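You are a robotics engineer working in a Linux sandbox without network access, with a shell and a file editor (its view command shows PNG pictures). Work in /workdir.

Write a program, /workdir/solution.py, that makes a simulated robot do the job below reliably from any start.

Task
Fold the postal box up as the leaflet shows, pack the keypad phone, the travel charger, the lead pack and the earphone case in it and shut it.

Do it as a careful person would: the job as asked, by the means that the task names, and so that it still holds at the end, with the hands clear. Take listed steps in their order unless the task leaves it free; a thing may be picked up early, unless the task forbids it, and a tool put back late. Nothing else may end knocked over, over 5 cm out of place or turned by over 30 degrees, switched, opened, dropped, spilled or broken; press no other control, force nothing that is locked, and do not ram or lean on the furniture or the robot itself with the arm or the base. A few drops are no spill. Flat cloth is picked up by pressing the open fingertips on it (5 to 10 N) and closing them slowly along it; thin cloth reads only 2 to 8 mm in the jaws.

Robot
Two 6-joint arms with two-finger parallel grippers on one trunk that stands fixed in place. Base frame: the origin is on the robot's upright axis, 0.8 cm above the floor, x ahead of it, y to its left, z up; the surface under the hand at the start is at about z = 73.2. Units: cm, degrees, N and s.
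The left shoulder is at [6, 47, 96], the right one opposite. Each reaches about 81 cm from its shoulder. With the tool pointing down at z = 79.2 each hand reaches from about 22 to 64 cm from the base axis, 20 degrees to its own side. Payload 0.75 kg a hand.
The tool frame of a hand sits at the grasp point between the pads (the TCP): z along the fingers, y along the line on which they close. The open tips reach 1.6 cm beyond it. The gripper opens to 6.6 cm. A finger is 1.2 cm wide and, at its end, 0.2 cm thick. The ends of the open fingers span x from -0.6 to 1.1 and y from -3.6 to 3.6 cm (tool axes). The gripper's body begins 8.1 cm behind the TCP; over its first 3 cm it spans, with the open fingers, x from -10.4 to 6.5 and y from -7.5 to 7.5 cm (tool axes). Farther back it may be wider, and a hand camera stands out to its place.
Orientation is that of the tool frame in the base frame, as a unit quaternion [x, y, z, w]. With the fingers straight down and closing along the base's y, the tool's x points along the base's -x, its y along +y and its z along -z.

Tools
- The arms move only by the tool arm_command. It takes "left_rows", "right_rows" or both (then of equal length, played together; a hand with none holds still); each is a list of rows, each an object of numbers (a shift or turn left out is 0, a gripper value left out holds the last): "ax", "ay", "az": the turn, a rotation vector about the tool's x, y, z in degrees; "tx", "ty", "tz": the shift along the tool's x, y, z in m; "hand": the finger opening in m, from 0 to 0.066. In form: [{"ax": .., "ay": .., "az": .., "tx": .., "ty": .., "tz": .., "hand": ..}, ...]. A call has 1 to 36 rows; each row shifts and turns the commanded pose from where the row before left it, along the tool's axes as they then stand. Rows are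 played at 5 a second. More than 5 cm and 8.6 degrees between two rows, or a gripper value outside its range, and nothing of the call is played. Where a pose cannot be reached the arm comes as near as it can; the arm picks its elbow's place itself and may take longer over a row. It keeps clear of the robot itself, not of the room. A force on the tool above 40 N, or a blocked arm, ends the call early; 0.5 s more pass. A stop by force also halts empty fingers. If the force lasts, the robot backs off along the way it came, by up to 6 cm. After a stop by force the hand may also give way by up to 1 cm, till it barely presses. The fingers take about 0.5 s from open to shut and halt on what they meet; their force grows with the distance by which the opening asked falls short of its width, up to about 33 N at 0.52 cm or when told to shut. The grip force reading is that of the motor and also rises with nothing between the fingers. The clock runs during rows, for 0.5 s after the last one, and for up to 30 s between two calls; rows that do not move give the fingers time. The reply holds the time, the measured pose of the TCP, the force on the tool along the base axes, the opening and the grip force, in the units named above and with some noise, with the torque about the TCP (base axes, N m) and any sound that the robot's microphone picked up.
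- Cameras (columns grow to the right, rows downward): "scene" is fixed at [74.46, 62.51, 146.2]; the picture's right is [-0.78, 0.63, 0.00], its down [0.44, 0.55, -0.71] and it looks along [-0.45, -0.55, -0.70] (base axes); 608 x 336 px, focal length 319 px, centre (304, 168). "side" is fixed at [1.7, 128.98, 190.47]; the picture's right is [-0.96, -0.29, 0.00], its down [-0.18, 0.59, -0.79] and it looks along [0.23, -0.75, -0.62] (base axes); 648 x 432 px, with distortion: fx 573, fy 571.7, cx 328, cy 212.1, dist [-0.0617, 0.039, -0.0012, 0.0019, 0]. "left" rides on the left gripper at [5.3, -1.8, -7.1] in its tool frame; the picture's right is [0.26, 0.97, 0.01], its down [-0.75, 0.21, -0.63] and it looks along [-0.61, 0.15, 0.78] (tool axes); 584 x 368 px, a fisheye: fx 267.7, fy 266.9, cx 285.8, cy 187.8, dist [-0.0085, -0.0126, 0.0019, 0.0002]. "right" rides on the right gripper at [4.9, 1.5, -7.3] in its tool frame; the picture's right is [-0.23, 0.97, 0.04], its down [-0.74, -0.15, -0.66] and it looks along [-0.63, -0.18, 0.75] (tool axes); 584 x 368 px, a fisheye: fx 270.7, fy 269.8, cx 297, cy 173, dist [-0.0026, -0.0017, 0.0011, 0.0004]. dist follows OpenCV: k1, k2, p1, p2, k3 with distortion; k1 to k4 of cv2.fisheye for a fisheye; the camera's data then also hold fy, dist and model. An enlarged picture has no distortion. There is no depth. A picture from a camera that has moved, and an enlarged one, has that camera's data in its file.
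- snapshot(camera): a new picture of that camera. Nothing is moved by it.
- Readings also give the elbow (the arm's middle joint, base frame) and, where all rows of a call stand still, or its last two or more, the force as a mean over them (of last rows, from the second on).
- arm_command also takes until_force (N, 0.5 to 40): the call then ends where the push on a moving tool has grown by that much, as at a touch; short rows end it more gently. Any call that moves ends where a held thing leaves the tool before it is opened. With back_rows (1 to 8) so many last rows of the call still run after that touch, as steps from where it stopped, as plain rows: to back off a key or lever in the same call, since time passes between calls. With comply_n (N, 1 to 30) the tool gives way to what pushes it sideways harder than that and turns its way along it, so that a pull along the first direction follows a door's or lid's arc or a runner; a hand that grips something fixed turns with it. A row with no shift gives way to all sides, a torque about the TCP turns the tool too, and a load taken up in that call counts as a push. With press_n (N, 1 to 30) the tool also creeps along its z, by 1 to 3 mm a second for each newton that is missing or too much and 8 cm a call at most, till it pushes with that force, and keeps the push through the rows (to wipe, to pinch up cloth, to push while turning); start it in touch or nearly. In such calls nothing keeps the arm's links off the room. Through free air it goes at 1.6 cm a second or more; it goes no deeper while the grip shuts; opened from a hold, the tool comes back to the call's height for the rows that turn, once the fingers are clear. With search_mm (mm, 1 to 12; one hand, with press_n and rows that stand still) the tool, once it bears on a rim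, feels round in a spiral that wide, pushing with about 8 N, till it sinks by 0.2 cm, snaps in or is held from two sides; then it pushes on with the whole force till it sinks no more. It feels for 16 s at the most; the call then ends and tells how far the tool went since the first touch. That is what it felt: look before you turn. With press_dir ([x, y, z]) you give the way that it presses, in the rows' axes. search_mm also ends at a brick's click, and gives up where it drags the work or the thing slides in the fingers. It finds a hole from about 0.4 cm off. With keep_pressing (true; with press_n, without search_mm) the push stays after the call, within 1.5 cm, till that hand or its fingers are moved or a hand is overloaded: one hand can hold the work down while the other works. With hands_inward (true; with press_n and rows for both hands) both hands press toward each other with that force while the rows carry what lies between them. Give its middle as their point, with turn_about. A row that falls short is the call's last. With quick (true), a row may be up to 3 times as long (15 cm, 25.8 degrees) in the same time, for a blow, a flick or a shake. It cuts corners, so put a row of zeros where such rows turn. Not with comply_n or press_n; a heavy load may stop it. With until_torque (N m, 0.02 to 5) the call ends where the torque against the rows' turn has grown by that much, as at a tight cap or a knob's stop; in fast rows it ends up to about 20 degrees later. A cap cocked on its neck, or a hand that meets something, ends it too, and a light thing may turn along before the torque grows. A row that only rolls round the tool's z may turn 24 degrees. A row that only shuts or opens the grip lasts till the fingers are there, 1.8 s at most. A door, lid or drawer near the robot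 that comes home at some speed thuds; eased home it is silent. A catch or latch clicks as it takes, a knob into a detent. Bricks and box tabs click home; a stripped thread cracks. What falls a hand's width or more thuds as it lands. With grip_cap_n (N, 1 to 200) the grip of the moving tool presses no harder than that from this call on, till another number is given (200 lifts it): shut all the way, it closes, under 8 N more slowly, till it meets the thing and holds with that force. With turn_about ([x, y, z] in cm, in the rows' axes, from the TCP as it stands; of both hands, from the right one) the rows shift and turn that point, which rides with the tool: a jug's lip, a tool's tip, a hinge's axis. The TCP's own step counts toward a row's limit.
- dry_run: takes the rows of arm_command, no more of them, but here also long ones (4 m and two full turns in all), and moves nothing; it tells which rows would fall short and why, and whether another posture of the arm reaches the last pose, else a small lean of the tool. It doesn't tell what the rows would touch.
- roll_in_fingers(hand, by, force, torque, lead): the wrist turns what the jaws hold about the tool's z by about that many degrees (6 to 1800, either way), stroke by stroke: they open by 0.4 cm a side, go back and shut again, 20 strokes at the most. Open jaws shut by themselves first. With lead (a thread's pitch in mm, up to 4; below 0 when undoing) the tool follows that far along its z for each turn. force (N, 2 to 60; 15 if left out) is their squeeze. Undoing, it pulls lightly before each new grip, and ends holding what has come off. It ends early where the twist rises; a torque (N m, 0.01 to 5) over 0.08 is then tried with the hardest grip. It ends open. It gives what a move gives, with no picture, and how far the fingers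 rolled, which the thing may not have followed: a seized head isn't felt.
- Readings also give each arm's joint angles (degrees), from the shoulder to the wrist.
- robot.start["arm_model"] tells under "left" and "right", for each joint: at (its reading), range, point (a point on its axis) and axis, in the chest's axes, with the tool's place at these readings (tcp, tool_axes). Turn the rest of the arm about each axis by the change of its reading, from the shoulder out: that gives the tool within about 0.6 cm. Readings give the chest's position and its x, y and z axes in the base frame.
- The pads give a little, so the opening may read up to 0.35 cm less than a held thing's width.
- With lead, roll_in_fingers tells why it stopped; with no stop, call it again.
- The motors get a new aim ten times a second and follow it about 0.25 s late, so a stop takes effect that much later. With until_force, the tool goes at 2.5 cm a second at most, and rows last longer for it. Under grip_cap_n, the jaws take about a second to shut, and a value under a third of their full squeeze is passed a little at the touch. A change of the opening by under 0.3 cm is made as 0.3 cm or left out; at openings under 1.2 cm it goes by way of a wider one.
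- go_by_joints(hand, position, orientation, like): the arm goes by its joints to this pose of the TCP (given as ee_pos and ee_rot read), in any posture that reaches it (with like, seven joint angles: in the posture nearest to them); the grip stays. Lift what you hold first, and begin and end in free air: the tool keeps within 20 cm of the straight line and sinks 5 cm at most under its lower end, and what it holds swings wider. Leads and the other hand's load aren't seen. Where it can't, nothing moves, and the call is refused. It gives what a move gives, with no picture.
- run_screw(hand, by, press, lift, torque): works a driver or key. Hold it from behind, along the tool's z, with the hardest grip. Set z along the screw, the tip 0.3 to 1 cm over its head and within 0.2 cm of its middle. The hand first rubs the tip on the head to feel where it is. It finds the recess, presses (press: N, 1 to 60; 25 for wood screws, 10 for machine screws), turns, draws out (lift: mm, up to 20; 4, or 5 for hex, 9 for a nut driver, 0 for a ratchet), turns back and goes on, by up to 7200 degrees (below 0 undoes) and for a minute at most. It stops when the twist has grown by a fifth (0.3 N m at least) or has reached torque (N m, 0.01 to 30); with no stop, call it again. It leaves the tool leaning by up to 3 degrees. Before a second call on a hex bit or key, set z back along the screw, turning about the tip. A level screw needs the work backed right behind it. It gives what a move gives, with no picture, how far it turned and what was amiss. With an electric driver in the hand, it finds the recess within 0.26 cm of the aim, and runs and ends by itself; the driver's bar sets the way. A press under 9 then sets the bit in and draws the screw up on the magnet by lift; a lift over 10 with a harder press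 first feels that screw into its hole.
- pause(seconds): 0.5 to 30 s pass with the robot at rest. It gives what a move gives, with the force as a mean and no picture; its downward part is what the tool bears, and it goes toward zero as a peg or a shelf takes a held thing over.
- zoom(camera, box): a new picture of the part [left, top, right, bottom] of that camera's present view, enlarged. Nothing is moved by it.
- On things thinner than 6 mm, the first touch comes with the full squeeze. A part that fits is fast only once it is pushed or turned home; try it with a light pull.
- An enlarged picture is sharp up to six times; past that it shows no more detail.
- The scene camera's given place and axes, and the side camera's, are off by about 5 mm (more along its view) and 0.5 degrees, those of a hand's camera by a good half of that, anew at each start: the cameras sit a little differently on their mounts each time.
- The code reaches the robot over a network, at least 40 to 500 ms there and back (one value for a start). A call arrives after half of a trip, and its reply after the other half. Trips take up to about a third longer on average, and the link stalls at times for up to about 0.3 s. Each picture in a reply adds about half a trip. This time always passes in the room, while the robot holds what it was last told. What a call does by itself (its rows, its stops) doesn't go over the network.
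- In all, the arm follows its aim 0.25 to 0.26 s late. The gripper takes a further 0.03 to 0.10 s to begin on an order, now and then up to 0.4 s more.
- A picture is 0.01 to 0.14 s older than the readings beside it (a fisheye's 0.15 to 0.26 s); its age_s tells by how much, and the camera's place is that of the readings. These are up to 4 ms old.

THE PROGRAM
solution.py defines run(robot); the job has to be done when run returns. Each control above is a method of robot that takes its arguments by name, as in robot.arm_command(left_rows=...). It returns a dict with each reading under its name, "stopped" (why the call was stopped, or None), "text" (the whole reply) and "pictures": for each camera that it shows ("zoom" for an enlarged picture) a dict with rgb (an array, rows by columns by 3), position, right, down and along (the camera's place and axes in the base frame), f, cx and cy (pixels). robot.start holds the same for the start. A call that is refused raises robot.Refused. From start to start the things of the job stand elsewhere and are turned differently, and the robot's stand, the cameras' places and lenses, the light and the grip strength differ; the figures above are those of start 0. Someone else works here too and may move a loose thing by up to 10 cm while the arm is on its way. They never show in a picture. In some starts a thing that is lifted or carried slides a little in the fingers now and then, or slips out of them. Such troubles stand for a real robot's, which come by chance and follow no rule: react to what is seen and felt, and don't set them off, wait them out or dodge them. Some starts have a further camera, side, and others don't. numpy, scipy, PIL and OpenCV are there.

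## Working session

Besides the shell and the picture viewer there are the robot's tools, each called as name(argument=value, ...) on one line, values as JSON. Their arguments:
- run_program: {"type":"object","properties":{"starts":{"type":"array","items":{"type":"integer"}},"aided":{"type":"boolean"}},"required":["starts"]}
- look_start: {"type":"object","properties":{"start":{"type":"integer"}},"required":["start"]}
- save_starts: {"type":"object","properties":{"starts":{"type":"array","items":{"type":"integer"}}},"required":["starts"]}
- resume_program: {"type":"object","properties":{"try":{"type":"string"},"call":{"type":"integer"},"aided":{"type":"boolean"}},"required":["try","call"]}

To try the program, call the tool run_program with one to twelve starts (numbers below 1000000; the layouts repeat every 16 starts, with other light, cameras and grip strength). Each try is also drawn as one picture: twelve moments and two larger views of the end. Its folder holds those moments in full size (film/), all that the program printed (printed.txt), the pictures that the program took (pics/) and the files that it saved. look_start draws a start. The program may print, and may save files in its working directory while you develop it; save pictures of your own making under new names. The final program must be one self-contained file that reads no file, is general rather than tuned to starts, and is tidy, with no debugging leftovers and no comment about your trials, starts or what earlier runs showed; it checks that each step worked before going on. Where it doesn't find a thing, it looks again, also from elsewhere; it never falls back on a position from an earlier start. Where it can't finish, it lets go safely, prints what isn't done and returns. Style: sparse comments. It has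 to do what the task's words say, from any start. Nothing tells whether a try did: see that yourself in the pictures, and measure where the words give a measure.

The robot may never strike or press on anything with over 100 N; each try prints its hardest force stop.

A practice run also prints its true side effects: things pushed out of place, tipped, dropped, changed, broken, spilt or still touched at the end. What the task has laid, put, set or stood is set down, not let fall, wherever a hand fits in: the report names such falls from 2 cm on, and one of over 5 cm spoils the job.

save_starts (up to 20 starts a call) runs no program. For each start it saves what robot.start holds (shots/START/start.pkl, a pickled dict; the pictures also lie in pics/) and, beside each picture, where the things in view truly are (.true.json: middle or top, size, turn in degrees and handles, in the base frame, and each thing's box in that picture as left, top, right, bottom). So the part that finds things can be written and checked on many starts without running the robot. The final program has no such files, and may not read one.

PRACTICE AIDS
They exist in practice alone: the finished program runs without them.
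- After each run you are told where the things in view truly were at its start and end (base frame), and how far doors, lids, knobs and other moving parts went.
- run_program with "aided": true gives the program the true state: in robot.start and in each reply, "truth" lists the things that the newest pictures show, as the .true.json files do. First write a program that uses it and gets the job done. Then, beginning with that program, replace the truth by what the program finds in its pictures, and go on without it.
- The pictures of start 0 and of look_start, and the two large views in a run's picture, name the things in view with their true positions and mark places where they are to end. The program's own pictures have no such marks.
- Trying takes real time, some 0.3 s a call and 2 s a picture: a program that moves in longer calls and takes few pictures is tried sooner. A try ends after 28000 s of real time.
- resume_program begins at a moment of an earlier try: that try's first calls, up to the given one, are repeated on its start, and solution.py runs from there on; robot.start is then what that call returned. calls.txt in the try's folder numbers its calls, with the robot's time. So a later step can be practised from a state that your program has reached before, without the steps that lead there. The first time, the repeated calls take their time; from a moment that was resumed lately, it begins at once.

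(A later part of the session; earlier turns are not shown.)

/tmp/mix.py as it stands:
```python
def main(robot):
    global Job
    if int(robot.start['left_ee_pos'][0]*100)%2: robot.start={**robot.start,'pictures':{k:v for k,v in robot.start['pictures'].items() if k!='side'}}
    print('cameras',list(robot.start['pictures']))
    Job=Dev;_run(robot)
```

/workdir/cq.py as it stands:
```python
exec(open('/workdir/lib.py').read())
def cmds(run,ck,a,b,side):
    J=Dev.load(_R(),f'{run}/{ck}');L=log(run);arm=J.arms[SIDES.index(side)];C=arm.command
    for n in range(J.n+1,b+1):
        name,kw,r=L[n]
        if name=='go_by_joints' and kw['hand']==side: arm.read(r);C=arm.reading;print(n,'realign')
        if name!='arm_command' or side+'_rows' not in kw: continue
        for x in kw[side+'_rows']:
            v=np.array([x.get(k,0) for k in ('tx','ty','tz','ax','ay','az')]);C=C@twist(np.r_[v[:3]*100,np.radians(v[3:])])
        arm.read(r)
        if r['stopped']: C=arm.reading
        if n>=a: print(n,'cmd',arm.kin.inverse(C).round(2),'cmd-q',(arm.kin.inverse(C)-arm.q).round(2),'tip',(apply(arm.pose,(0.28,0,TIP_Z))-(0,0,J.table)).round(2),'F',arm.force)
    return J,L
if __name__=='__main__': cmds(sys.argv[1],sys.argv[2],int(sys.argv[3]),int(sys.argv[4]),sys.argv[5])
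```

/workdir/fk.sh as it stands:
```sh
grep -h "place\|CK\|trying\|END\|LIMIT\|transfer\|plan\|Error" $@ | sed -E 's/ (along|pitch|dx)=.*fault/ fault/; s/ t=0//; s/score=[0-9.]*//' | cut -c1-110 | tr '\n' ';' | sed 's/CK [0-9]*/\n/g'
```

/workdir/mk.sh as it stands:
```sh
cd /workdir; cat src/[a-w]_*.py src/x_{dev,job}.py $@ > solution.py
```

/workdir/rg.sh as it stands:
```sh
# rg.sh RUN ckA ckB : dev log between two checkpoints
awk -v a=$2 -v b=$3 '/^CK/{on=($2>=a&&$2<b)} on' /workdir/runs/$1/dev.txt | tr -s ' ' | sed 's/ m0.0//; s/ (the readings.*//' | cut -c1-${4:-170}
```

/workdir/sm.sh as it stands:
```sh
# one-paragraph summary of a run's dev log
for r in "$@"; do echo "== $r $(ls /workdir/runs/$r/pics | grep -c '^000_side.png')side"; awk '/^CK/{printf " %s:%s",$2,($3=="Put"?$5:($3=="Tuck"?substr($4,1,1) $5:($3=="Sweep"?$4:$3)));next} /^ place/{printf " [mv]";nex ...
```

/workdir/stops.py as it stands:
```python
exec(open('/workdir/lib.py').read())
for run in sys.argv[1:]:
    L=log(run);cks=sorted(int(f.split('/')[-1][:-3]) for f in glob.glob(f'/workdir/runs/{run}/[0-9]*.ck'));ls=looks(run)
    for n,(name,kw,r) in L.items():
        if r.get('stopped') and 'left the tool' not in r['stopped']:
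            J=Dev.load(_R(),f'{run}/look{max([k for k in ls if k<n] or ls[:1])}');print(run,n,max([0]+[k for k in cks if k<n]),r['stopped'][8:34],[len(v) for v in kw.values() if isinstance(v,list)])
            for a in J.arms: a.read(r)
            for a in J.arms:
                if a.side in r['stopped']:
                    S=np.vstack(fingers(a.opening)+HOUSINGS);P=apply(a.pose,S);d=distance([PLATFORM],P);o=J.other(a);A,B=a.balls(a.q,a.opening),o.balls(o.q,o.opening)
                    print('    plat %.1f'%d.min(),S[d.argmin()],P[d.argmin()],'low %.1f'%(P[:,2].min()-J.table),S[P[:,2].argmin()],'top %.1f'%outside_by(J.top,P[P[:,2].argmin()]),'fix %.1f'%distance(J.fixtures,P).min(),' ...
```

```bash
cd /workdir; bash mk.sh /tmp/mix.py; (timeout 500 python3 fake.py 23 > /tmp/f1.txt 2>&1 & timeout 500 python3 fake.py 34 > /tmp/f2.txt 2>&1; wait); bash fk.sh /tmp/f1.txt /tmp/f2.txt | cut -c1-330
```

```text
 Sweep side- 171; place [40.8 -4.4] 177.0 -> [ 40.4 -10.8] 155.0 fault 0.3; transfer 2 lead pack [ 32.9 -45.4] -> [ 32.5 -55.1] fault=0.0  right; transfer 16 travel charger [61.   7.6] -> [56.4 20.5] fault=0.5  left; plan fault=0.1  right;
 Sweep side+ 171; plan fault=0.1  left;
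 Tuck front ear+ 169; plan fault=0.0  left;
 Tuck back ear- 169; plan fault=0.0  right;
 Tuck back ear+ 169; place [ 40.4 -10.8] 155.0 -> [42.5 -2.8] -177.0 fault 0.1; transfer 125 earphone case [ 49.  -43.4] -> [ 50.4 -46.8] fault=0.0  right; plan fault=0.0  right;
 Tuck front ear- 169; plan fault=0.0  left;
 Roll front 163; plan fault=0.2  left;
 Sweep wing- 172; place [42.5 -2.8] -177.0 -> [52.  -2.6] 133.0 fault 0.1; plan fault=0.0  right;
 Sweep wing+ 172; plan fault=0.0  left;
 Sweep flap 122; plan fault=0.2  right;
 Lid back 108; plan fault=0.3  right;
 Put earphone case ; plan fault=0.0  right; transfer 320 earphone case [ 50.4 -46.8] -> [45.4 -0.9] fault=0.0  right;
 Put keypad phone ; place [52.  -2.6] 133.0 -> [46.7  3. ] 126.0 fault 0.0; plan fault=0.0  left; transfer 342 keypad phone [38.4 22.9] -> [45.5 -3.1] fault=0.0  left;
 Put lead pack ; place [46.7  3. ] 126.0 -> [44.5 -5.8] 122.0 fault 0.0; plan fault=0.0  right; transfer 364 lead pack [ 32.5 -55.1] -> [49.1 -7.8] fault=0.0  right;
 Put travel charger ; plan fault=0.0  left; transfer 378 travel charger [56.3 20.5] -> [44.7  0.5] fault=0.0  left;
 Shut back 152; place [44.5 -5.8] 122.0 -> [43.1 -2.2] 158.0 fault 0.0; plan fault=0.0  right;AttributeError: 'NoneType' object has no attribute 'T';END 23 shut_lid cpu 111 calls 434 rows 3725;
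 Sweep side- 171; place [38.7 -1.3] 140.0 -> [31.9 10.5] -167.0 fault 0.2; transfer 2 travel charger [25.7 26.3] -> [25.3 36.9] fault=0.0  left; plan fault=0.0  left;
 Sweep side+ 171; place [31.9 10.5] -167.0 -> [42.8 -3.9] 165.0 fault 0.4; transfer 56 lead pack [ 52.4 -27.7] -> [ 49.6 -45.3] fault=0.0  right; plan fault=0.1  left;
 Tuck back ear- 169; plan fault=0.0  right;
 Tuck front ear+ 169; plan fault=0.0  left;
 Tuck back ear+ 169; plan fault=0.0  right;
 Tuck front ear- 169; place [42.8 -3.9] 165.0 -> [38.6  3.1] -180.0 fault 0.0; plan fault=0.0  left;
 Roll front 163; plan fault=0.1  left;
 Sweep wing- 172; plan fault=0.2  right;
 Sweep wing+ 172; place [38.6  3.1] -180.0 -> [36.6 27.1] -165.0 fault 0.2; transfer 237 keypad phone [38.5 40.2] -> [36.4 47. ] fault=0.0  left; transfer 251 travel charger [25.3 36.9] -> [25.8 46.4] fault=0.0  left; plan fault=0.0  right;
 Sweep flap 122; plan fault=0.5  right;
 Lid back 108; plan fault=0.4  right;
 Put earphone case ; place [36.6 27.1] -165.0 -> [34.2 12.8] -160.0 fault 0.0; plan fault=0.0  right; transfer 352 earphone case [ 60.1 -41.7] -> [29.8  7.3] fault=0.0  right;
 Put keypad phone ; plan fault=0.0  left; transfer 366 keypad phone [36.4 47. ] -> [39.4  9.9] fault=0.0  left;
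 Put lead pack ; place [34.2 12.8] -160.0 -> [32.6  0.4] -148.0 fault 0.0; plan fault=0.0  right; transfer 388 lead pack [ 49.6 -45.3] -> [35.1  5.6] fault=0.0  right;
 Put travel charger ; plan fault=0.0  left; transfer 402 travel charger [25.8 46.4] -> [26.5  0.4] fault=0.0  left;
 Shut back 152; plan fault=0.0  right;AttributeError: 'NoneType' object has no attribute 'T';END 34 shut_lid cpu 116 calls 450 rows 3923;
```

run_program(starts=[135,146,153,148,149,144,150,155,156,157,158,151], aided=true)

```text
start 135: the simulator could not run this start; take another

start 146: the simulator could not run this start; take another

start 153: the simulator could not run this start; take another

start 148: the program ran to its end; ended at 2697 s after 1566 calls; force stops 14, the hardest at 50 N; side effects: od labels0 was pushed out of place; picture: runs/094_start148/film.png
truly, at the start (base frame, cm): postal box middle [31.4, -5.3, 74.6], turned 155.0 degrees; keypad phone middle [34.4, 35.5, 75.2], turned 55.0 degrees; postal box inside top [31.3, -5.4, 74.7], turned 155.0 degrees; travel charger middle [45.7, -45.8, 75.5], turned 134.0 degrees; lead pack middle [48.8, -36.0, 75.5], turned 154.0 degrees; earphone case middle [48.8, 23.0, 75.5], turned -8.0 degrees; postal box left back ear middle [39.0, -21.0, 74.6], turned to 0.0 degrees (shut 90.0, open 0.0); postal box left lid wing middle [33.5, -30.6, 74.6], turned to 0.0 degrees (shut 90.0, open 0.0); postal box inner wall middle [38.4, 9.8, 74.6], turned to -0.0 degrees (shut 90.0, open 0.0); postal box back wall middle [26.7, -15.3, 74.6], turned to -0.0 degrees (shut 90.0, open 0.0); postal box wall top middle [37.2, 7.4, 74.6], turned to -0.0 degrees (shut 90.0, open 0.0); postal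 box front wall middle [36.1, 4.8, 74.6], turned to -0.0 degrees (shut 90.0, open 0.0); postal box right front ear middle [23.8, 10.7, 74.6], turned to -0.0 degrees (shut 90.0, open 0.0); postal box left side middle [43.7, -11.0, 74.6], turned to 0.0 degrees (shut 90.0, open 0.0); postal box lid middle [22.2, -25.0, 74.6], turned to -0.0 degrees (shut 90.0, open 0.0); postal box right side middle [19.0, 0.5, 74.6], turned to 0.0 degrees (shut 90.0, open 0.0)
truly, at the end (base frame, cm): postal box middle [34.5, 1.4, 74.6], turned -178.0 degrees; keypad phone middle [38.7, -2.5, 75.5], turned 93.0 degrees; postal box inside top [34.5, 1.2, 74.7], turned -178.0 degrees; earphone case middle [28.6, -3.1, 75.8], turned -178.0 degrees; postal box wall top middle [34.2, 9.7, 79.5], turned to 80.3 degrees (shut 90.0, open 0.0); postal box front wall middle [34.2, 10.0, 77.0], turned to 89.5 degrees (shut 90.0, open 0.0); postal box inner wall middle [34.2, 9.3, 77.2], turned to 98.8 degrees (shut 90.0, open 0.0); postal box lid flap middle [34.2, 8.9, 77.5], turned to 87.3 degrees (shut 90.0, open 0.0); postal box right front ear middle [25.9, 9.4, 77.0], turned to 89.6 degrees (shut 90.0, open 0.0); postal box back wall middle [34.7, -7.4, 77.0], turned to 87.4 degrees (shut 90.0, open 0.0); postal box right back ear middle [26.3, -7.3, 77.0], turned to 89.4 degrees (shut 90.0, open 0.0); postal box left back ear middle [43.1, -6.7, 77.0], turned to 89.5 degrees (shut 90.0, open 0.0); postal box lid middle [34.5, 0.7, 79.5], turned to 92.3 degrees (shut 90.0, open 0.0); postal box right lid wing middle [23.8, 0.6, 77.6], turned to 91.5 degrees (shut 90.0, open 0.0); postal box right side middle [23.3, 1.0, 77.0], turned to 89.5 degrees (shut 90.0, open 0.0); postal box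 left lid wing middle [45.2, 1.3, 77.6], turned to 89.0 degrees (shut 90.0, open 0.0)
truly, parts that move: postal box left back ear turns from 90 (shut) to 0 (open) degrees: 0 at the start, -78.9 to 168.4 on the way, 89.5 at the end; postal box left lid wing turns from 90 (shut) to 0 (open) degrees: 0 at the start, 0 to 169.1 on the way, 89 at the end; postal box inner wall turns from 90 (shut) to 0 (open) degrees: -0 at the start, -0 to 110.8 on the way, 98.8 at the end; postal box back wall turns from 90 (shut) to 0 (open) degrees: -0 at the start, -0.1 to 90.5 on the way, 87.4 at the end; postal box wall top turns from 90 (shut) to 0 (open) degrees: -0 at the start, -0 to 98.3 on the way, 80.3 at the end; postal box front wall turns from 90 (shut) to 0 (open) degrees: -0 at the start, -0 to 90.9 on the way, 89.5 at the end; postal box right front ear turns from 90 (shut) to 0 (open) degrees: -0 at the start, -65 to 170.4 on the way, 89.6 at the end; postal box left side turns from 90 (shut) to 0 (open) degrees: 0 at the start, 0 to 161.3 on the way, 90.4 at the end

start 149: the simulator could not run this start; take another

start 144: the simulator could not run this start; take another

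start 150: the simulator could not run this start; take another

start 155: the simulator could not run this start; take another

start 156: the simulator could not run this start; take another

start 157: the program ran to its end; ended at 3169 s after 1386 calls; force stops 15, the hardest at 45 N; side effects: none; picture: runs/094_start157/film.png
truly, at the start (base frame, cm): postal box middle [38.6, -0.5, 73.7], turned 170.0 degrees; keypad phone middle [32.9, 32.8, 74.4], turned -156.0 degrees; postal box inside top [38.6, -0.7, 73.9], turned 170.0 degrees; travel charger middle [53.8, -32.4, 74.6], turned -40.0 degrees; lead pack middle [43.9, 28.9, 74.5], turned -20.0 degrees; earphone case middle [35.8, -41.4, 74.7], turned 174.0 degrees; postal box back wall middle [36.8, -11.5, 73.7], turned to -0.0 degrees (shut 90.0, open 0.0); postal box lid middle [35.0, -21.9, 73.7], turned to 0.0 degrees (shut 90.0, open 0.0); postal box right back ear middle [23.4, -9.1, 73.7], turned to 0.0 degrees (shut 90.0, open 0.0); postal box right lid wing middle [22.5, -20.1, 73.7], turned to 0.0 degrees (shut 90.0, open 0.0); postal box right side middle [25.2, 1.8, 73.7], turned to 0.0 degrees (shut 90.0, open 0.0); postal box left back ear middle [50.2, -13.7, 73.7], turned to 0.0 degrees (shut 90.0, open 0.0); postal box lid flap middle [33.3, -31.9, 73.7], turned to 0.0 degrees (shut 90.0, open 0.0); postal box left lid wing middle [47.4, -24.3, 73.7], turned to 0.0 degrees (shut 90.0, open 0.0); postal box right front ear middle [27.1, 12.9, 73.7], turned to -0.0 degrees (shut 90.0, open 0.0); postal box left side middle [52.1, -2.8, 73.7], turned to 0.0 degrees (shut 90.0, open 0.0)
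truly, at the end (base frame, cm): postal box middle [41.8, 4.5, 73.7], turned -173.0 degrees; keypad phone middle [46.4, 0.6, 74.7], turned 98.0 degrees; postal box inside top [41.8, 4.3, 73.9], turned -173.0 degrees; travel charger middle [36.4, 7.0, 74.9], turned 97.0 degrees; lead pack middle [45.9, 7.8, 74.8], turned 98.0 degrees; earphone case middle [36.2, 0.0, 75.0], turned -174.0 degrees; postal box wall top middle [40.8, 12.8, 78.7], turned to 80.3 degrees (shut 90.0, open 0.0); postal box right front ear middle [32.6, 11.8, 76.2], turned to 89.6 degrees (shut 90.0, open 0.0); postal box front wall middle [40.8, 13.1, 76.2], turned to 89.5 degrees (shut 90.0, open 0.0); postal box inner wall middle [40.8, 12.4, 76.4], turned to 98.8 degrees (shut 90.0, open 0.0); postal box lid flap middle [40.9, 11.9, 76.0], turned to 85.7 degrees (shut 90.0, open 0.0); postal box left front ear middle [48.9, 13.7, 76.1], turned to 89.6 degrees (shut 90.0, open 0.0); postal box lid middle [41.9, 3.8, 78.3], turned to 94.2 degrees (shut 90.0, open 0.0); postal box right back ear middle [34.4, -4.8, 76.2], turned to 90.4 degrees (shut 90.0, open 0.0); postal box right side middle [30.7, 3.1, 76.2], turned to 89.6 degrees (shut 90.0, open 0.0); postal box right lid wing middle [31.3, 2.8, 76.4], turned to 91.8 degrees (shut 90.0, open 0.0)
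truly, parts that move: postal box back wall turns from 90 (shut) to 0 (open) degrees: -0 at the start, -1.2 to 91.6 on the way, 88.1 at the end; postal box lid turns from 90 (shut) to 0 (open) degrees: 0 at the start, -47.6 to 94.2 on the way, 94.2 at the end; postal box right back ear turns from 90 (shut) to 0 (open) degrees: 0 at the start, -78.9 to 170.7 on the way, 90.4 at the end; postal box right lid wing turns from 90 (shut) to 0 (open) degrees: 0 at the start, 0 to 170.6 on the way, 91.8 at the end; postal box right side turns from 90 (shut) to 0 (open) degrees: 0 at the start, 0 to 161.3 on the way, 89.6 at the end; postal box left back ear turns from 90 (shut) to 0 (open) degrees: 0 at the start, -78.9 to 168 on the way, 89.6 at the end; postal box lid flap turns from 90 (shut) to 0 (open) degrees: 0 at the start, 0 to 125.9 on the way, 85.7 at the end; postal box left lid wing turns from 90 (shut) to 0 (open) degrees: 0 at the start, 0 to 170.5 on the way, 91.4 at the end

start 158: the simulator could not run this start; take another

start 151: the simulator could not run this start; take another
```

```bash
cd /workdir; ls runs; for r in runs/094*; do echo $r $(ls $r | wc -l); done; free -m; df -h /workdir /tmp | tail -2; du -sh runs; bash sm.sh 094_start148 094_start157; python3 stops.py 094_start148 094_start157 | cut -c1-200
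```

```text
002_start0
003_start6
005_start6
006_start12
006_start6
007_start12
008_start12
009_start12
010_start12
011_start12
012_start12
013_start12
014_start12
015_start12
016_start12
017_start12
018_start12
019_start12
020_start12
021_start12
022_start12
023_start12
024_start12
025_start12
026_start12
027_start12
028_start12
029_start12
030_start6
031_start12
032_start6
033_start6
034_start6
035_start6
036_start6
037_start6
038_start6
039_start6
040_start6
041_start6
042_start6
043_start6
044_start6
045_start6
046_start6
047_start6
048_start6
049_start6
050_start6
051_start6
052_start6
053_start6
054_start6
055_start6
056_start6
057_start6
058_start6
059_start6
060_start6
061_start6
062_start6
063_start6
064_start6
065_start6
066_start6
067_start6
069_start1
069_start10
069_start12
069_start4
069_start6
069_start8
070_start17
070_start28
070_start6
071_start6
072_start17
072_start19
072_start21
072_start22
072_start24
072_start28
072_start31
072_start36
073_start19
073_start22
073_start24
073_start28
074_start18
074_start22
074_start28
075_start18
075_start22
075_start28
076_start22
076_start28
077_start22
078_start28
079_start28
081_start32
081_start34
081_start39
082_start39
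083_start32
083_start34
083_start36
083_start39
084_start39
085_start34
086_start34
087_start101
087_start104
087_start105
087_start106
087_start107
087_start109
087_start97
087_start99
088_start11
089_start105
089_start107
089_start108
089_start109
089_start110
089_start111
089_start112
089_start114
089_start116
089_start118
090_start118
091_start118
092_start118
093_start129
093_start130
093_start131
093_start132
093_start133
093_start135
093_start136
093_start137
093_start138
093_start143
094_start135
094_start144
094_start146
094_start148
094_start149
094_start150
094_start151
094_start153
094_start155
094_start156
094_start157
094_start158
runs/094_start135 54
runs/094_start144 57
runs/094_start146 55
runs/094_start148 141
runs/094_start149 52
runs/094_start150 54
runs/094_start151 51
runs/094_start153 54
runs/094_start155 65
runs/094_start156 51
runs/094_start157 142
runs/094_start158 59
               total        used        free      shared  buff/cache   available
Mem:            3984         406        3509          13         327        3577
Swap:              0           0           0
/dev/vda        252G  9.0G   73G  12% /
/dev/vda        252G  9.0G   73G  12% /
7.3G	runs
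== 094_start148 1side
 <<cameras ['scene', 'right', 'left', 'side']>> 70:side-... 118:side+ [mv]..... 189:bear- [mv].... 243:bear-.. 272:fear-.. 302:fear+ [mv].... 377:bear+ [mv].... 453:side-.. 482:side+.. 513:Roll.... 582:wing+ [mv].... {F7 (right}. 641:wing+ [mv] {F3 (left}. 693:wing+ [mv].. [mv]... {F7 (left}. 765:wing+. {F7 (left}. 790:wing+. {F7 (left}. <<the wing+ does not stay folded>>. 826:wing+. {F7 (left}. 849:wing+. {F7 (left}. 873:wing+. {F6 (left}. 898:wing+. {F6 (left}. 923:wing+. {F7 (left}. <<the wing+ does not stay folded>>. 960:wing+. {F7 (left}. 983:wing+... 1029:wing-..... 1094:flap. {F7 (right}. 1120:flap. {F8 (right}. 1145:flap. {F4 (right}. 1171:flap... 1213:Lid [mv]..... 1283:case {the fingers do not get round the earphone case}. 1314:case.. 1367:phone.. 1400:pack [mv].... 1461:charger... 1504:Shut...
== 094_start157 1side
 <<cameras ['scene', 'right', 'left']>> 67:side-.... 121:side+ [mv]..... 188:bear-.. 215:bear-.. 244:bear+.. 271:bear+. ?. 300:fear+.. 327:fear- [mv].... 378:side+.. 407:side-.. 436:Roll... 493:wing-.... 545:wing+ [mv]...... 617:flap... 657:Lid. {F6 (right} ?. 682:Lid. {F6 (right}. 703:Lid. {F7 (right} ?. 727:Lid [mv]... ? ? ? {F2 (right} ?. 799:case [mv] {the lead pack has moved}. 863:case [mv].... 915:phone.. 946:pack.. 977:charger [mv].... ?. 1045:Shut ?. {F8 (right}. 1077:Shut [mv]. {F1 (right}. 1099:Shut [mv]. {F1 (right}. <<the lid does not stay shut>>.. 1132:Shut [mv]. {F4 (right}. 1153:Shut [mv]. {F4 (right}. 1174:Shut [mv]. {F1 (right}. <<the lid does not stay shut>>.. 1207:Shut [mv]. {F4 (right}. 1228:Shut [mv]. {F4 (right}. 1249:Shut [mv]. {F1 (right}. <<the lid does not stay shut>>.. 1282:Shut [mv]. {F4 (right}. 1303:Shut [mv]. {F1 (right}. 1325:Shut [mv]. ?..
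094_start148 635 582 in row 7 (right hand): the [11, 11]
    plat 4.8 [ -1.85   7.5  -10.  ] [ 21.77 -22.77  85.5 ] low -0.1 [-0.22  3.46  1.65] top -11.2 fix 19.2 other 1.9 [ 46.  22. 125.  -4.  28. -51.] Kz 17
094_start148 686 641 in row 3 (left hand): the  [3]
    plat 35.3 [  1.85   7.5  -10.  ] [52.3 39.5 88.6] low 2.5 [-0.22  2.6   1.65] top -10.9 fix 2.3 other 66.7 [ 7. 50. 64. -2. 66. 93.] Kz 7
094_start148 759 693 in row 7 (left hand): the  [14, 14]
    plat 5.9 [ 6.5  3.3 -7. ] [22.89 28.66 84.93] low -0.0 [-0.22  3.42  1.65] top -14.5 fix 15.8 other 9.0 [ 27.  22. 132.  33.  38.  38.] Kz 20
094_start148 784 765 in row 7 (left hand): the  [15, 15]
    plat 6.1 [ 6.5  3.3 -7. ] [23.07 28.92 85.  ] low 0.0 [-0.22  3.43  1.65] top -14.5 fix 15.6 other 7.5 [ 26.  22. 131.  32.  39.  38.] Kz 20
094_start148 808 790 in row 7 (left hand): the  [13, 13]
    plat 4.8 [ 6.5  3.3 -7. ] [21.78 28.23 84.9 ] low 0.0 [-0.22  3.46  1.65] top -13.5 fix 16.8 other 5.7 [ 30.  21. 133.  32.  37.  39.] Kz 21
094_start148 843 826 in row 7 (left hand): the  [15, 15]
    plat 4.4 [ 6.5  3.3 -7. ] [21.45 27.99 85.06] low -0.0 [-0.22  3.46  1.65] top -12.6 fix 17.1 other 7.4 [ 29.  22. 133.  35.  39.  37.] Kz 20
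094_start148 867 849 in row 7 (left hand): the  [15, 15]
    plat 5.1 [ 6.5  3.3 -7. ] [22.13 28.16 84.97] low -0.0 [-0.22  3.46  1.65] top -13.5 fix 16.5 other 10.0 [ 29.  22. 132.  33.  38.  39.] Kz 20
094_start148 892 873 in row 6 (left hand): the  [13, 13]
    plat 4.9 [ 6.5  3.3 -7. ] [21.91 27.99 84.81] low 0.0 [-0.22  3.46  1.65] top -13.9 fix 16.7 other 7.0 [ 30.  20. 133.  30.  35.  43.] Kz 22
094_start148 917 898 in row 6 (left hand): the  [12, 12]
    plat 3.9 [ 6.5  3.3 -7. ] [20.88 27.44 84.59] low -0.0 [-0.22  3.42  1.65] top -13.1 fix 17.2 other 8.4 [ 33.  19. 135.  29.  32.  46.] Kz 23
094_start148 942 923 in row 7 (left hand): the  [16, 16]
    plat 4.7 [ 6.5  3.3 -7. ] [21.74 27.87 84.97] low 0.0 [-0.22  3.46  1.65] top -13.3 fix 16.9 other 6.0 [ 30.  21. 133.  34.  37.  38.] Kz 20
094_start148 977 960 in row 7 (left hand): the  [13, 13]
    plat 4.4 [ 6.5  3.3 -7. ] [21.43 27.81 84.83] low 0.0 [-0.22  3.46  1.65] top -13.2 fix 17.1 other 6.7 [ 31.  21. 133.  31.  36.  42.] Kz 22
094_start148 1114 1094 in row 7 (right hand): the [13, 13]
    plat 5.1 [ 1.85 -7.5  -7.2 ] [22.06  2.   83.1 ] low -0.0 [-0.22 -3.46  1.65] top -12.3 fix 17.9 other 6.1 [ 63.  54.  62.  17.  53. 107.] Kz 5
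094_start148 1139 1120 in row 8 (right hand): the [16, 16]
    plat 6.1 [ 1.85 -7.5  -7.2 ] [23.13  1.11 82.71] low -0.0 [-0.22 -3.46  1.65] top -11.7 fix 14.9 other 3.9 [58. 53. 68. 42. 48. 86.] Kz 4
094_start148 1165 1145 in row 4 (right hand): the [4, 4]
    plat 4.2 [  1.85  -7.5  -10.  ] [21.19 -1.   85.08] low 1.3 [-0.22 -3.46  1.65] top -12.8 fix 19.4 other 4.8 [63. 43. 83. 24. 27. 96.] Kz 5
094_start157 674 657 in row 6 (right hand): the [6, 6]
    plat 8.2 [ 6.5 -3.3 -7. ] [ 25.15 -25.61  82.39] low 0.0 [-0.22 -3.44  1.65] top -11.7 fix 19.8 other 21.7 [ 23.  31. 132.  96.  47. -34.] Kz 8
094_start157 698 682 in row 6 (right hand): the [6, 6]
    plat 4.9 [ 6.5 -3.3 -9.5] [ 21.9  -23.83  83.93] low -0.0 [-0.22 -3.44  1.65] top -9.6 fix 23.9 other 22.1 [ 34.  27. 138. 117.  37. -44.] Kz 8
094_start157 719 703 in row 7 (right hand): the [8, 8]
    plat 7.4 [ 6.5 -3.3 -7. ] [ 24.42 -24.82  82.36] low -0.0 [-0.22 -3.43  1.65] top -11.1 fix 20.6 other 21.3 [ 25.  31. 133.  99.  45. -35.] Kz 8
094_start157 788 727 in row 2 (right hand): the [2, 2]
    plat 21.6 [ 6.5 -3.3 -7. ] [38.59 -0.79 98.5 ] low 17.2 [-0.22 -3.48  1.65] top -23.6 fix 22.3 other 4.9 [46. 49. 43. 30. 63. 44.] Kz 3
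094_start157 1066 1045 in row 8 (right hand): the [8, 8]
    plat 21.4 [ 6.5  3.3 -7. ] [ 38.35 -18.85  92.23] low 8.9 [ 0.78 -3.46  1.65] top -24.8 fix 14.5 other 19.1 [ 21.  34. 104.  88.  58. -46.] Kz 3
094_start157 1088 1077 in row 1 (right hand): the [1]
    plat 24.1 [ 6.5  3.3 -7. ] [ 41.15 -34.7   84.27] low 0.0 [-0.22 -3.42  1.65] top -29.0 fix 5.6 other 38.6 [  1.  48.  96.  65.  71. -51.] Kz 4
094_start157 1110 1099 in row 1 (right hand): the [1]
    plat 23.3 [ 6.5  3.3 -7. ] [ 40.32 -33.92  84.04] low 0.0 [-0.22 -3.41  1.65] top -28.7 fix 6.5 other 38.0 [  2.  46. 100.  69.  68. -54.] Kz 5
094_start157 1142 1132 in row 4 (right hand): the [4]
    plat 22.6 [ 6.5  3.3 -7. ] [ 39.61 -34.1   84.06] low 0.0 [-0.22 -3.42  1.65] top -28.3 fix 7.2 other 38.1 [  1.  44. 103.  70.  65. -56.] Kz 5
094_start157 1163 1153 in row 4 (right hand): the [4]
    plat 21.3 [ 6.5  3.3 -9.5] [ 38.29 -35.52  84.9 ] low 0.0 [ 0.78 -3.42  1.65] top -27.0 fix 8.5 other 38.0 [  1.  42. 110.  79.  62. -63.] Kz 5
094_start157 1185 1174 in row 1 (right hand): the [1]
    plat 22.2 [ 6.5  3.3 -7. ] [ 39.19 -33.54  83.9 ] low 0.0 [ 0.78 -3.42  1.65] top -27.2 fix 7.7 other 37.8 [  2.  43. 106.  73.  64. -58.] Kz 5
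094_start157 1217 1207 in row 4 (right hand): the [4]
    plat 22.7 [ 6.5  3.3 -7. ] [ 39.75 -34.14  83.95] low 0.0 [-0.22 -3.41  1.65] top -28.4 fix 6.9 other 38.3 [  1.  45. 103.  71.  67. -56.] Kz 5
094_start157 1238 1228 in row 4 (right hand): the [4]
    plat 22.1 [ 6.5  3.3 -7. ] [ 39.05 -33.97  83.92] low 0.0 [-0.22 -3.42  1.65] top -27.9 fix 7.6 other 38.2 [  1.  44. 106.  72.  65. -58.] Kz 5
094_start157 1260 1249 in row 1 (right hand): the [1]
    plat 22.8 [ 6.5  3.3 -7. ] [ 39.77 -34.07  83.94] low 0.0 [-0.22 -3.42  1.65] top -28.4 fix 6.9 other 38.1 [  1.  45. 103.  71.  67. -56.] Kz 5
094_start157 1292 1282 in row 4 (right hand): the [4]
    plat 21.3 [ 6.5  3.3 -9.5] [ 38.35 -35.79  84.9 ] low 0.0 [ 0.78 -3.42  1.65] top -27.0 fix 8.4 other 38.2 [  1.  42. 110.  78.  62. -63.] Kz 5
094_start157 1314 1303 in row 1 (right hand): the [1]
    plat 23.5 [ 6.5  3.3 -7. ] [ 40.49 -34.18  84.19] low 0.0 [-0.22 -3.42  1.65] top -28.5 fix 6.2 other 38.0 [  2.  47.  99.  67.  70. -52.] Kz 5
```

```bash
cd /workdir; bash sm.sh 094_start{135,144,146,149,150,151,153,155,156,158} | grep -v ^== | sed 's/<<cameras.*left.//' | cut -c1-420;  bash rg.sh 094_start148 582 790 190
```

```text
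 , 'side']>> 90:side- [mv]..... 191:side+ [mv]...... 295:bear-.. 324:bear-.. 353:bear+.. 382:fear+.. 411:fear- [mv] {the travel charger has moved}. 426:fear- [mv] {the travel charger has moved}. 439:fear- [mv] {the travel charger has moved}. 452:fear- [mv].... 527:side+.. 558:side-.. 587:Roll [mv]...... 685:wing-
 , 'side']>> 70:side- [mv]..... 145:side-.. 182:side+ [mv]...... 262:bear-.. 291:fear+.. 320:fear- [mv].... 373:bear+.. 403:bear+.. 433:side-.. 463:side+.. 492:Roll..... 576:wing- [mv]...... 656:wing+
 , 'side']>> 71:side- [mv]..... 151:side+ [mv]...... 231:bear-.. 260:bear-.. 290:fear+.. 320:bear+ [mv].... 395:fear-.. 426:fear-.. 455:side+.. 486:side-.. 517:Roll... 578:wing+ [mv]...... 659:wing-
 . 551:Roll.. 597:wing+
 , 'side']>> 70:side+... 118:side- [mv]...... 199:bear+. ? ? ? 235:fear-.. 265:fear+ [mv].... 318:bear- [mv].... 370:bear-.. 399:side+.. 430:side- [mv].... 486:Roll.... 555:wing+ [mv]..... 622:wing+
 , 'side']>> 70:side- [mv]..... 193:side+ [mv]..... 266:bear-.. 295:bear+.. 324:bear+.. 353:fear+ [mv].... 407:fear- [mv].... 459:side+.. 489:side-.. 519:Roll.... 588:wing- [mv] {the travel charger has moved}. 603:wing- [mv] {the travel charger has moved}. 616:wing-
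 , 'side']>> 71:side-.... 129:side+ [mv]....... 241:bear+ [mv].... 293:bear-. ?. 325:fear-.. 356:bear-.. 387:fear+.. 418:side-.. 448:side+.. 479:Roll.... 550:wing+ [mv]..... 644:wing-
 ]>> 65:side-. ?.. 111:side+.... 164:fear+.. 191:bear-.. 219:bear+ [mv].... 268:fear-.. 297:side+.. 325:side-.. 354:Roll... 412:wing-... 456:wing+ [mv]...... 530:flap... 570:Lid... 612:case.. 645:phone.. 677:pack
 , 'side']>> 70:side+ [mv]... ? ? ?.. 193:side- [mv]..... 264:bear+.. 294:fear-.. 324:fear+ [mv].... 378:bear-.. 409:bear-.. 438:side+.. 469:side-.. 499:Roll... 559:wing- [mv]..... 630:wing+
 , 'side']>> 70:side+...... 147:side- [mv]..... 242:bear+. ? ? ? 278:fear+. ? ? ? 313:fear-.. 342:bear- [mv].... 395:bear-.. 424:side+.. 454:side-.. 482:Roll.... 553:wing+ [mv]..... 624:wing-.... 679:flap
CK 582 Sweep wing+ 172 t=918
 place [37.7 1.5] -175.0 -> [38. 8.1] -176.0 fault 2.2
 plan along=-0.9 pitch=0.3 lean=-21.0 last_lean=-7.0 spin=0.0 hx=2.1 hy=16.5 hturn=-80.3 hlean=-4.8 hpitch=40.0 fault=2.1 score=2.6 right
 look 597 [37.7 1.6] -175.0 d0.06 ag0.94 
 . 602 e [-0.7 0.4 -0.1] w 6.59 box [ 0.2 -0.3 -0. ] 3 0 
 . 603 wing+ 38/0 e [-2.3 0.8 0.5] w 6.59 box [ 0.3 -0.4 -0. ] 4 0 
 . 604 e [ 0. -0.1 -0.1] w 6.59 box [ 0.3 -0.4 -0. ] 4 0 
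 look 608 [37.3 1.9] -172.0 d0.05 ag0.95 wing+=1/0
 . 613 e [-0.9 0.5 -0. ] w 6.59 box [ 0.4 -0.4 -0. ] 4 0 
 . 614 wing+ 38/0 e [-2.3 1. 0.6] w 6.59 box [ 0.5 -0.5 -0. ] 4 0 
 . 615 e [-0.1 -0. 0.1] w 6.59 box [ 0.5 -0.5 -0. ] 4 0 
 look 619 [36.8 2.2] -168.0 d0.12 ag0.94 wing+=1/0
 . 624 e [-0.2 0.1 -0.1] w 6.59 box [ 0.1 -0.1 -0. ] 1 0 
 . 625 wing+ 38/0 e [-1.7 0.6 0.4] w 6.59 box [ 0.1 -0.1 -0. ] 1 0 
 . 626 e [ 0. 0. -0.2] w 6.59 box [ 0.1 -0.1 -0. ] 1 0 
 look 630 [36.6 2.2] -167.0 d0.13 ag0.94 wing+=1/0
trying again: stopped in row 7 (right hand): the force on the tool passed its limit at 40 N
 look 641 [36.5 2.2] -166.0 d0.10 ag0.92 wing+=-0/0
CK 641 Sweep wing+ 174 t=1321
 place [36.5 2.2] -166.0 -> [48.3 28.7] 132.0 fault 0.6
 item 648 keypad phone calls 3 err [-0.1 0.2] 0 [0.4 0.4] box [ -5.9 -32.5] tilt 0
 transfer 648 keypad phone [34.6 35.2] -> [29.4 40.8] dx=-5.2 dy=5.6 yaw=-2.2 along=-0.0 pitch=-1.6 skew=-0.6 lean=-0.0 spin=180.0 flip=0.0 fault=0.3 score=0.3 left
 item 669 earphone case calls 2 err [0. 0.3] -1 [ 0. -0.2] box [-19.2 -20.1] tilt 0
 transfer 669 earphone case [50.5 26.3] -> [59.8 40.3] dx=9.3 dy=14.0 yaw=0.8 along=0.0 pitch=0.4 skew=0.4 lean=-0.2 spin=0.0 flip=0.0 fault=0.0 score=0.0 left
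trying again: stopped in row 3 (left hand): the force on the tool passed its limit at 40 N
 look 693 [36.6 2.3] -166.0 d0.04 ag0.92 wing+=0/0
CK 693 Sweep wing+ 176 t=1437
 place [36.6 2.3] -166.0 -> [41.8 13.1] 172.0 fault 1.6
 look 705 [36.5 2.3] -166.0 d0.04 ag0.93 
 . 711 e [ 0.3 0. -0. ] w 0.85 box [-7.3 -9.8 -0. ] -22 0 
 look 717 [41.4 13.6] 172.0 d0.05 ag0.92 
 place [41.4 13.6] 172.0 -> [49.9 29.1] 128.0 fault 0.2
 look 728 [41.4 13.5] 172.0 d0.07 ag0.95 
 . 734 e [ 0.1 0.7 -0.1] w 0.2 box [ -5.9 -16.1 -0. ] -44 0 
 look 741 [50. 29.2] 128.0 d0.19 ag0.92 
 plan along=2.0 pitch=20.9 lean=-26.1 last_lean=-14.0 spin=0.0 hx=-3.6 hy=20.1 hturn=2.6 hlean=-29.1 hpitch=-17.0 fault=0.1 score=0.3 left
 look 754 [50.4 30. ] 128.0 d0.13 ag0.87 
trying again: stopped in row 7 (left hand): the force on the tool passed its limit at 44 N
 look 765 [50.3 29.9] 128.0 d0.14 ag0.86 wing+=-1/0
CK 765 Sweep wing+ 178 t=1582
 plan along=2.0 pitch=21.5 lean=-28.5 last_lean=-11.5 spin=0.0 hx=-1.8 hy=19.8 hturn=-1.0 hlean=-35.0 hpitch=-20.0 fault=0.2 score=0.4 left
 look 779 [50.4 30.1] 128.0 d0.19 ag0.86 
trying again: stopped in row 7 (left hand): the force on the tool passed its limit at 40 N
 look 790 [50.3 30. ] 128.0 d0.08 ag0.82 wing+=-1/0
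```

```bash
cd /workdir; python3 cq.py 094_start148 765 780 786 left; python3 cq.py 094_start148 765 780 786 right; echo; bash rg.sh 094_start157 657 799 170;  python3 cq.py 094_start157 657 670 676 right
```

```text
766 realign
780 cmd [ 26.33  19.69 131.77  29.58  41.82  38.15] cmd-q [ 0.48  0.25 -0.06  0.09  0.13 -0.26] tip [27.37 28.2   1.68] F [2.9 0.3 4.2]
781 cmd [ 26.48  18.31 130.94  29.48  42.07  38.34] cmd-q [ 0.39 -0.86 -0.9  -0.15  0.36  0.02] tip [27.38 28.04  1.83] F [ 0.   0.  -5.5]
782 cmd [ 26.46  18.27 130.7   29.15  42.24  38.79] cmd-q [ 0.38 -0.93 -1.05 -0.38  0.19  0.56] tip [27.31 28.05  1.86] F [-2.3  0.9 -6.9]
783 cmd [ 27.28  21.42 131.55  31.21  40.    36.87] cmd-q [ 0.46  0.23 -0.23  0.6  -0.06 -0.67] tip [27.14 27.83  0.76] F [-1.2  1.9  4.1]
784 cmd [ 26.49  22.19 131.32  32.3   39.45  37.99] cmd-q [0. 0. 0. 0. 0. 0.] tip [27.52 27.56  0.4 ] F [-1.2 -0.6  0.5]
785 cmd [ 21.6   11.   128.34  23.54  52.24  44.93] cmd-q [-0.21 -0.64 -0.57 -0.04 -0.15  0.82] tip [29.   29.68  6.79] F [-1.4 -0.4 -6.9]
767 realign
784 cmd [ 62.91  61.31  54.68  10.59  25.06 -74.94] cmd-q [0. 0. 0. 0. 0. 0.] tip [35.83 16.01  0.45] F [2.8 5.4 0.7]
786 cmd [ 62.27  45.61  74.07  12.52  21.09 -77.38] cmd-q [-0.17 -0.94  0.32 -0.46 -0.31  0.29] tip [34.17 11.8   5.48] F [ 6.4 15.3 -5.9]

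CK 657 Lid back 108 t=1481
 plan along=-1.6 pitch=-35.0 lean=-40.9 last_lean=-36.7 spin=180.0 hx=1.9 hy=-0.9 hturn=-93.4 hlean=-12.2 hpitch=8.9 fault=0.0 score=0.3 right
 look 669 [50.2 2. ] 135.0 d0.30 ag0.85 
trying again: stopped in row 6 (right hand): the force on the tool passed its limit at 40 N
 look 679 [50.2 2. ] 135.0 d0.20 ag0.89 UNSURE back=-2/nan lid=2/0
 look 682 [50.2 2. ] 135.0 d0.19 ag0.88 back=1/-0 lid=-3/0
CK 682 Lid back 114 t=1521
 plan along=1.1 pitch=-26.0 lean=-40.6 last_lean=-31.8 spin=180.0 hx=4.8 hy=-2.0 hturn=181.7 hlean=-15.8 hpitch=-6.6 fault=0.0 score=0.3 right
 look 693 [50.2 2. ] 135.0 d0.19 ag0.86 
trying again: stopped in row 6 (right hand): the force on the tool passed its limit at 43 N
 look 703 [50.2 2. ] 135.0 d0.23 ag0.91 back=-0/nan lid=-0/0
CK 703 Lid back 120 t=1554
 plan along=-1.0 pitch=-33.4 lean=-45.0 last_lean=-31.3 spin=180.0 hx=-4.4 hy=-1.4 hturn=-96.5 hlean=-35.0 hpitch=9.1 fault=0.1 score=0.4 right
 look 715 [50.2 2.1] 135.0 d0.15 ag0.88 
trying again: stopped in row 7 (right hand): the force on the tool passed its limit at 44 N
 look 724 [50.2 2. ] 135.0 d0.24 ag0.87 UNSURE back=-1/nan lid=0/0
 look 727 [50.2 2. ] 135.0 d0.20 ag0.85 back=0/-0 lid=-1/0
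CK 727 Lid back 126 t=1598
 place [50.2 2. ] 135.0 -> [43.9 6.8] 169.0 fault 0.0
 look 736 [50.2 2. ] 135.0 d0.23 ag0.81 
 . 742 e [-0.2 -0. 0.1] w 0.2 box [7.8 0.9 0.3] 35 1 
 look 747 [43.9 6.8] 169.0 d0.13 ag0.86 
 plan along=-0.9 pitch=-6.2 lean=-40.0 last_lean=-31.7 spin=180.0 hx=1.3 hy=-0.7 hturn=-92.8 hlean=-0.5 hpitch=28.9 fault=0.0 score=0.0 right
 look 758 [43.8 6.9] 170.0 d0.20 ag0.82 
 . 763 e [-0.3 -0.2 0.1] w 6.59 box [-0.2 -0.1 -0. ] 0 0 
 . 764 back 49/41 lid -1/13 e [ 1. -1. 0.1] w 6.59 box [-0.2 -0.1 -0. ] 0 0 
 . 766 e [-0.3 -0. 0.2] w 6.59 box [-0.3 -0.1 -0. ] 0 0 
 look 769 [44. 6.8] 170.0 d0.18 ag0.84 UNSURE back=14/nan lid=-1/-0
 look 772 [44. 6.8] 170.0 d0.18 ag0.85 UNSURE back=16/nan lid=-4/-0!
 look 775 [43.9 6.8] 170.0 d0.21 ag0.86 UNSURE back=19/nan lid=-8/-0!
 . 782 back 29/nan lid -8/2 e [-0.1 -0.1 -0. ] w 6.59 box [-0.2 -0.1 -0. ] 0 0 
 . 783 back 49/nan lid -8/8 e [ 0.1 0. -0.3] w 6.59 m-0.1 box [-0.2 -0.1 -0. ] 0 0 
 . 784 back 69/56 lid -8/10 e [ 0.1 -0.1 0. ] w 6.59 m0.3 box [-0.2 -0.1 -0. ] 0 0 
 . 785 back 89/75 lid -8/10 e [ 0.2 0.1 -0.1] w 6.59 m0.1 box [-0.2 -0.1 -0. ] 0 0 
 . 786 back 90/91 lid 11/10 e [ 0.3 0. -0.4] w 6.59 m0.2 box [-0.2 -0.1 -0. ] 0 0 
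 . 787 back 90/92 lid 31/16 e [-0.3 0.9 1.2] w 6.66 m0.2 box [-0.7 -1.6 -0. ] -1 0 
trying again: stopped in row 2 (right hand): the force on the tool passed its limit at 40 N
 look 793 [46.4 13.8] 174.0 d4.74 ag0.31 UNSURE back=9/40! lid=59/2!
 look 796 [46.9 18.3] 173.0 d0.24 ag0.93 back=40/40 lid=1/2
DONE raise_back_wall 796 t=1727
 item 799 earphone case calls 3 err [0.3 0.1] -1 [-0.1 -0.1] box [ 3.9 61.1] tilt 0
659 realign
670 cmd [ 21.84  29.12 133.    93.07  47.03 -32.9 ] cmd-q [-0.01 -0.03 -0.66 -0.29  0.11 -0.1 ] tip [ 31.1  -20.08   3.08] F [-4.6 -2.6  6.4]
671 cmd [ 21.24  27.56 132.76  92.49  47.26 -32.25] cmd-q [-0.64 -1.48 -0.58 -0.96  0.34  0.94] tip [ 31.35 -19.96   3.22] F [-3.4  0.3 -6.7]
672 cmd [ 20.98  27.24 132.74  92.15  47.44 -31.69] cmd-q [-0.53 -1.46 -0.25  0.01  0.38  0.47] tip [ 31.53 -20.07   3.44] F [-3.1  0.3 -6.3]
673 cmd [ 23.21  30.21 131.81  94.95  46.81 -33.6 ] cmd-q [ 0.15  0.02 -0.82 -0.36  0.25 -0.02] tip [ 31.43 -19.3    2.76] F [-5.1 -3.8  5.8]
674 cmd [ 22.71  31.48 131.91  95.75  47.11 -33.96] cmd-q [0. 0. 0. 0. 0. 0.] tip [ 31.71 -19.26   2.35] F [ 2.3  1.4 -4. ]
676 cmd [ 11.94  20.55 136.27  80.36  51.02 -25.57] cmd-q [-0.55 -0.23  0.24  0.9   0.32 -0.4 ] tip [ 31.78 -24.65   6.83] F [ 6.2  2.6 -7.5]
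```

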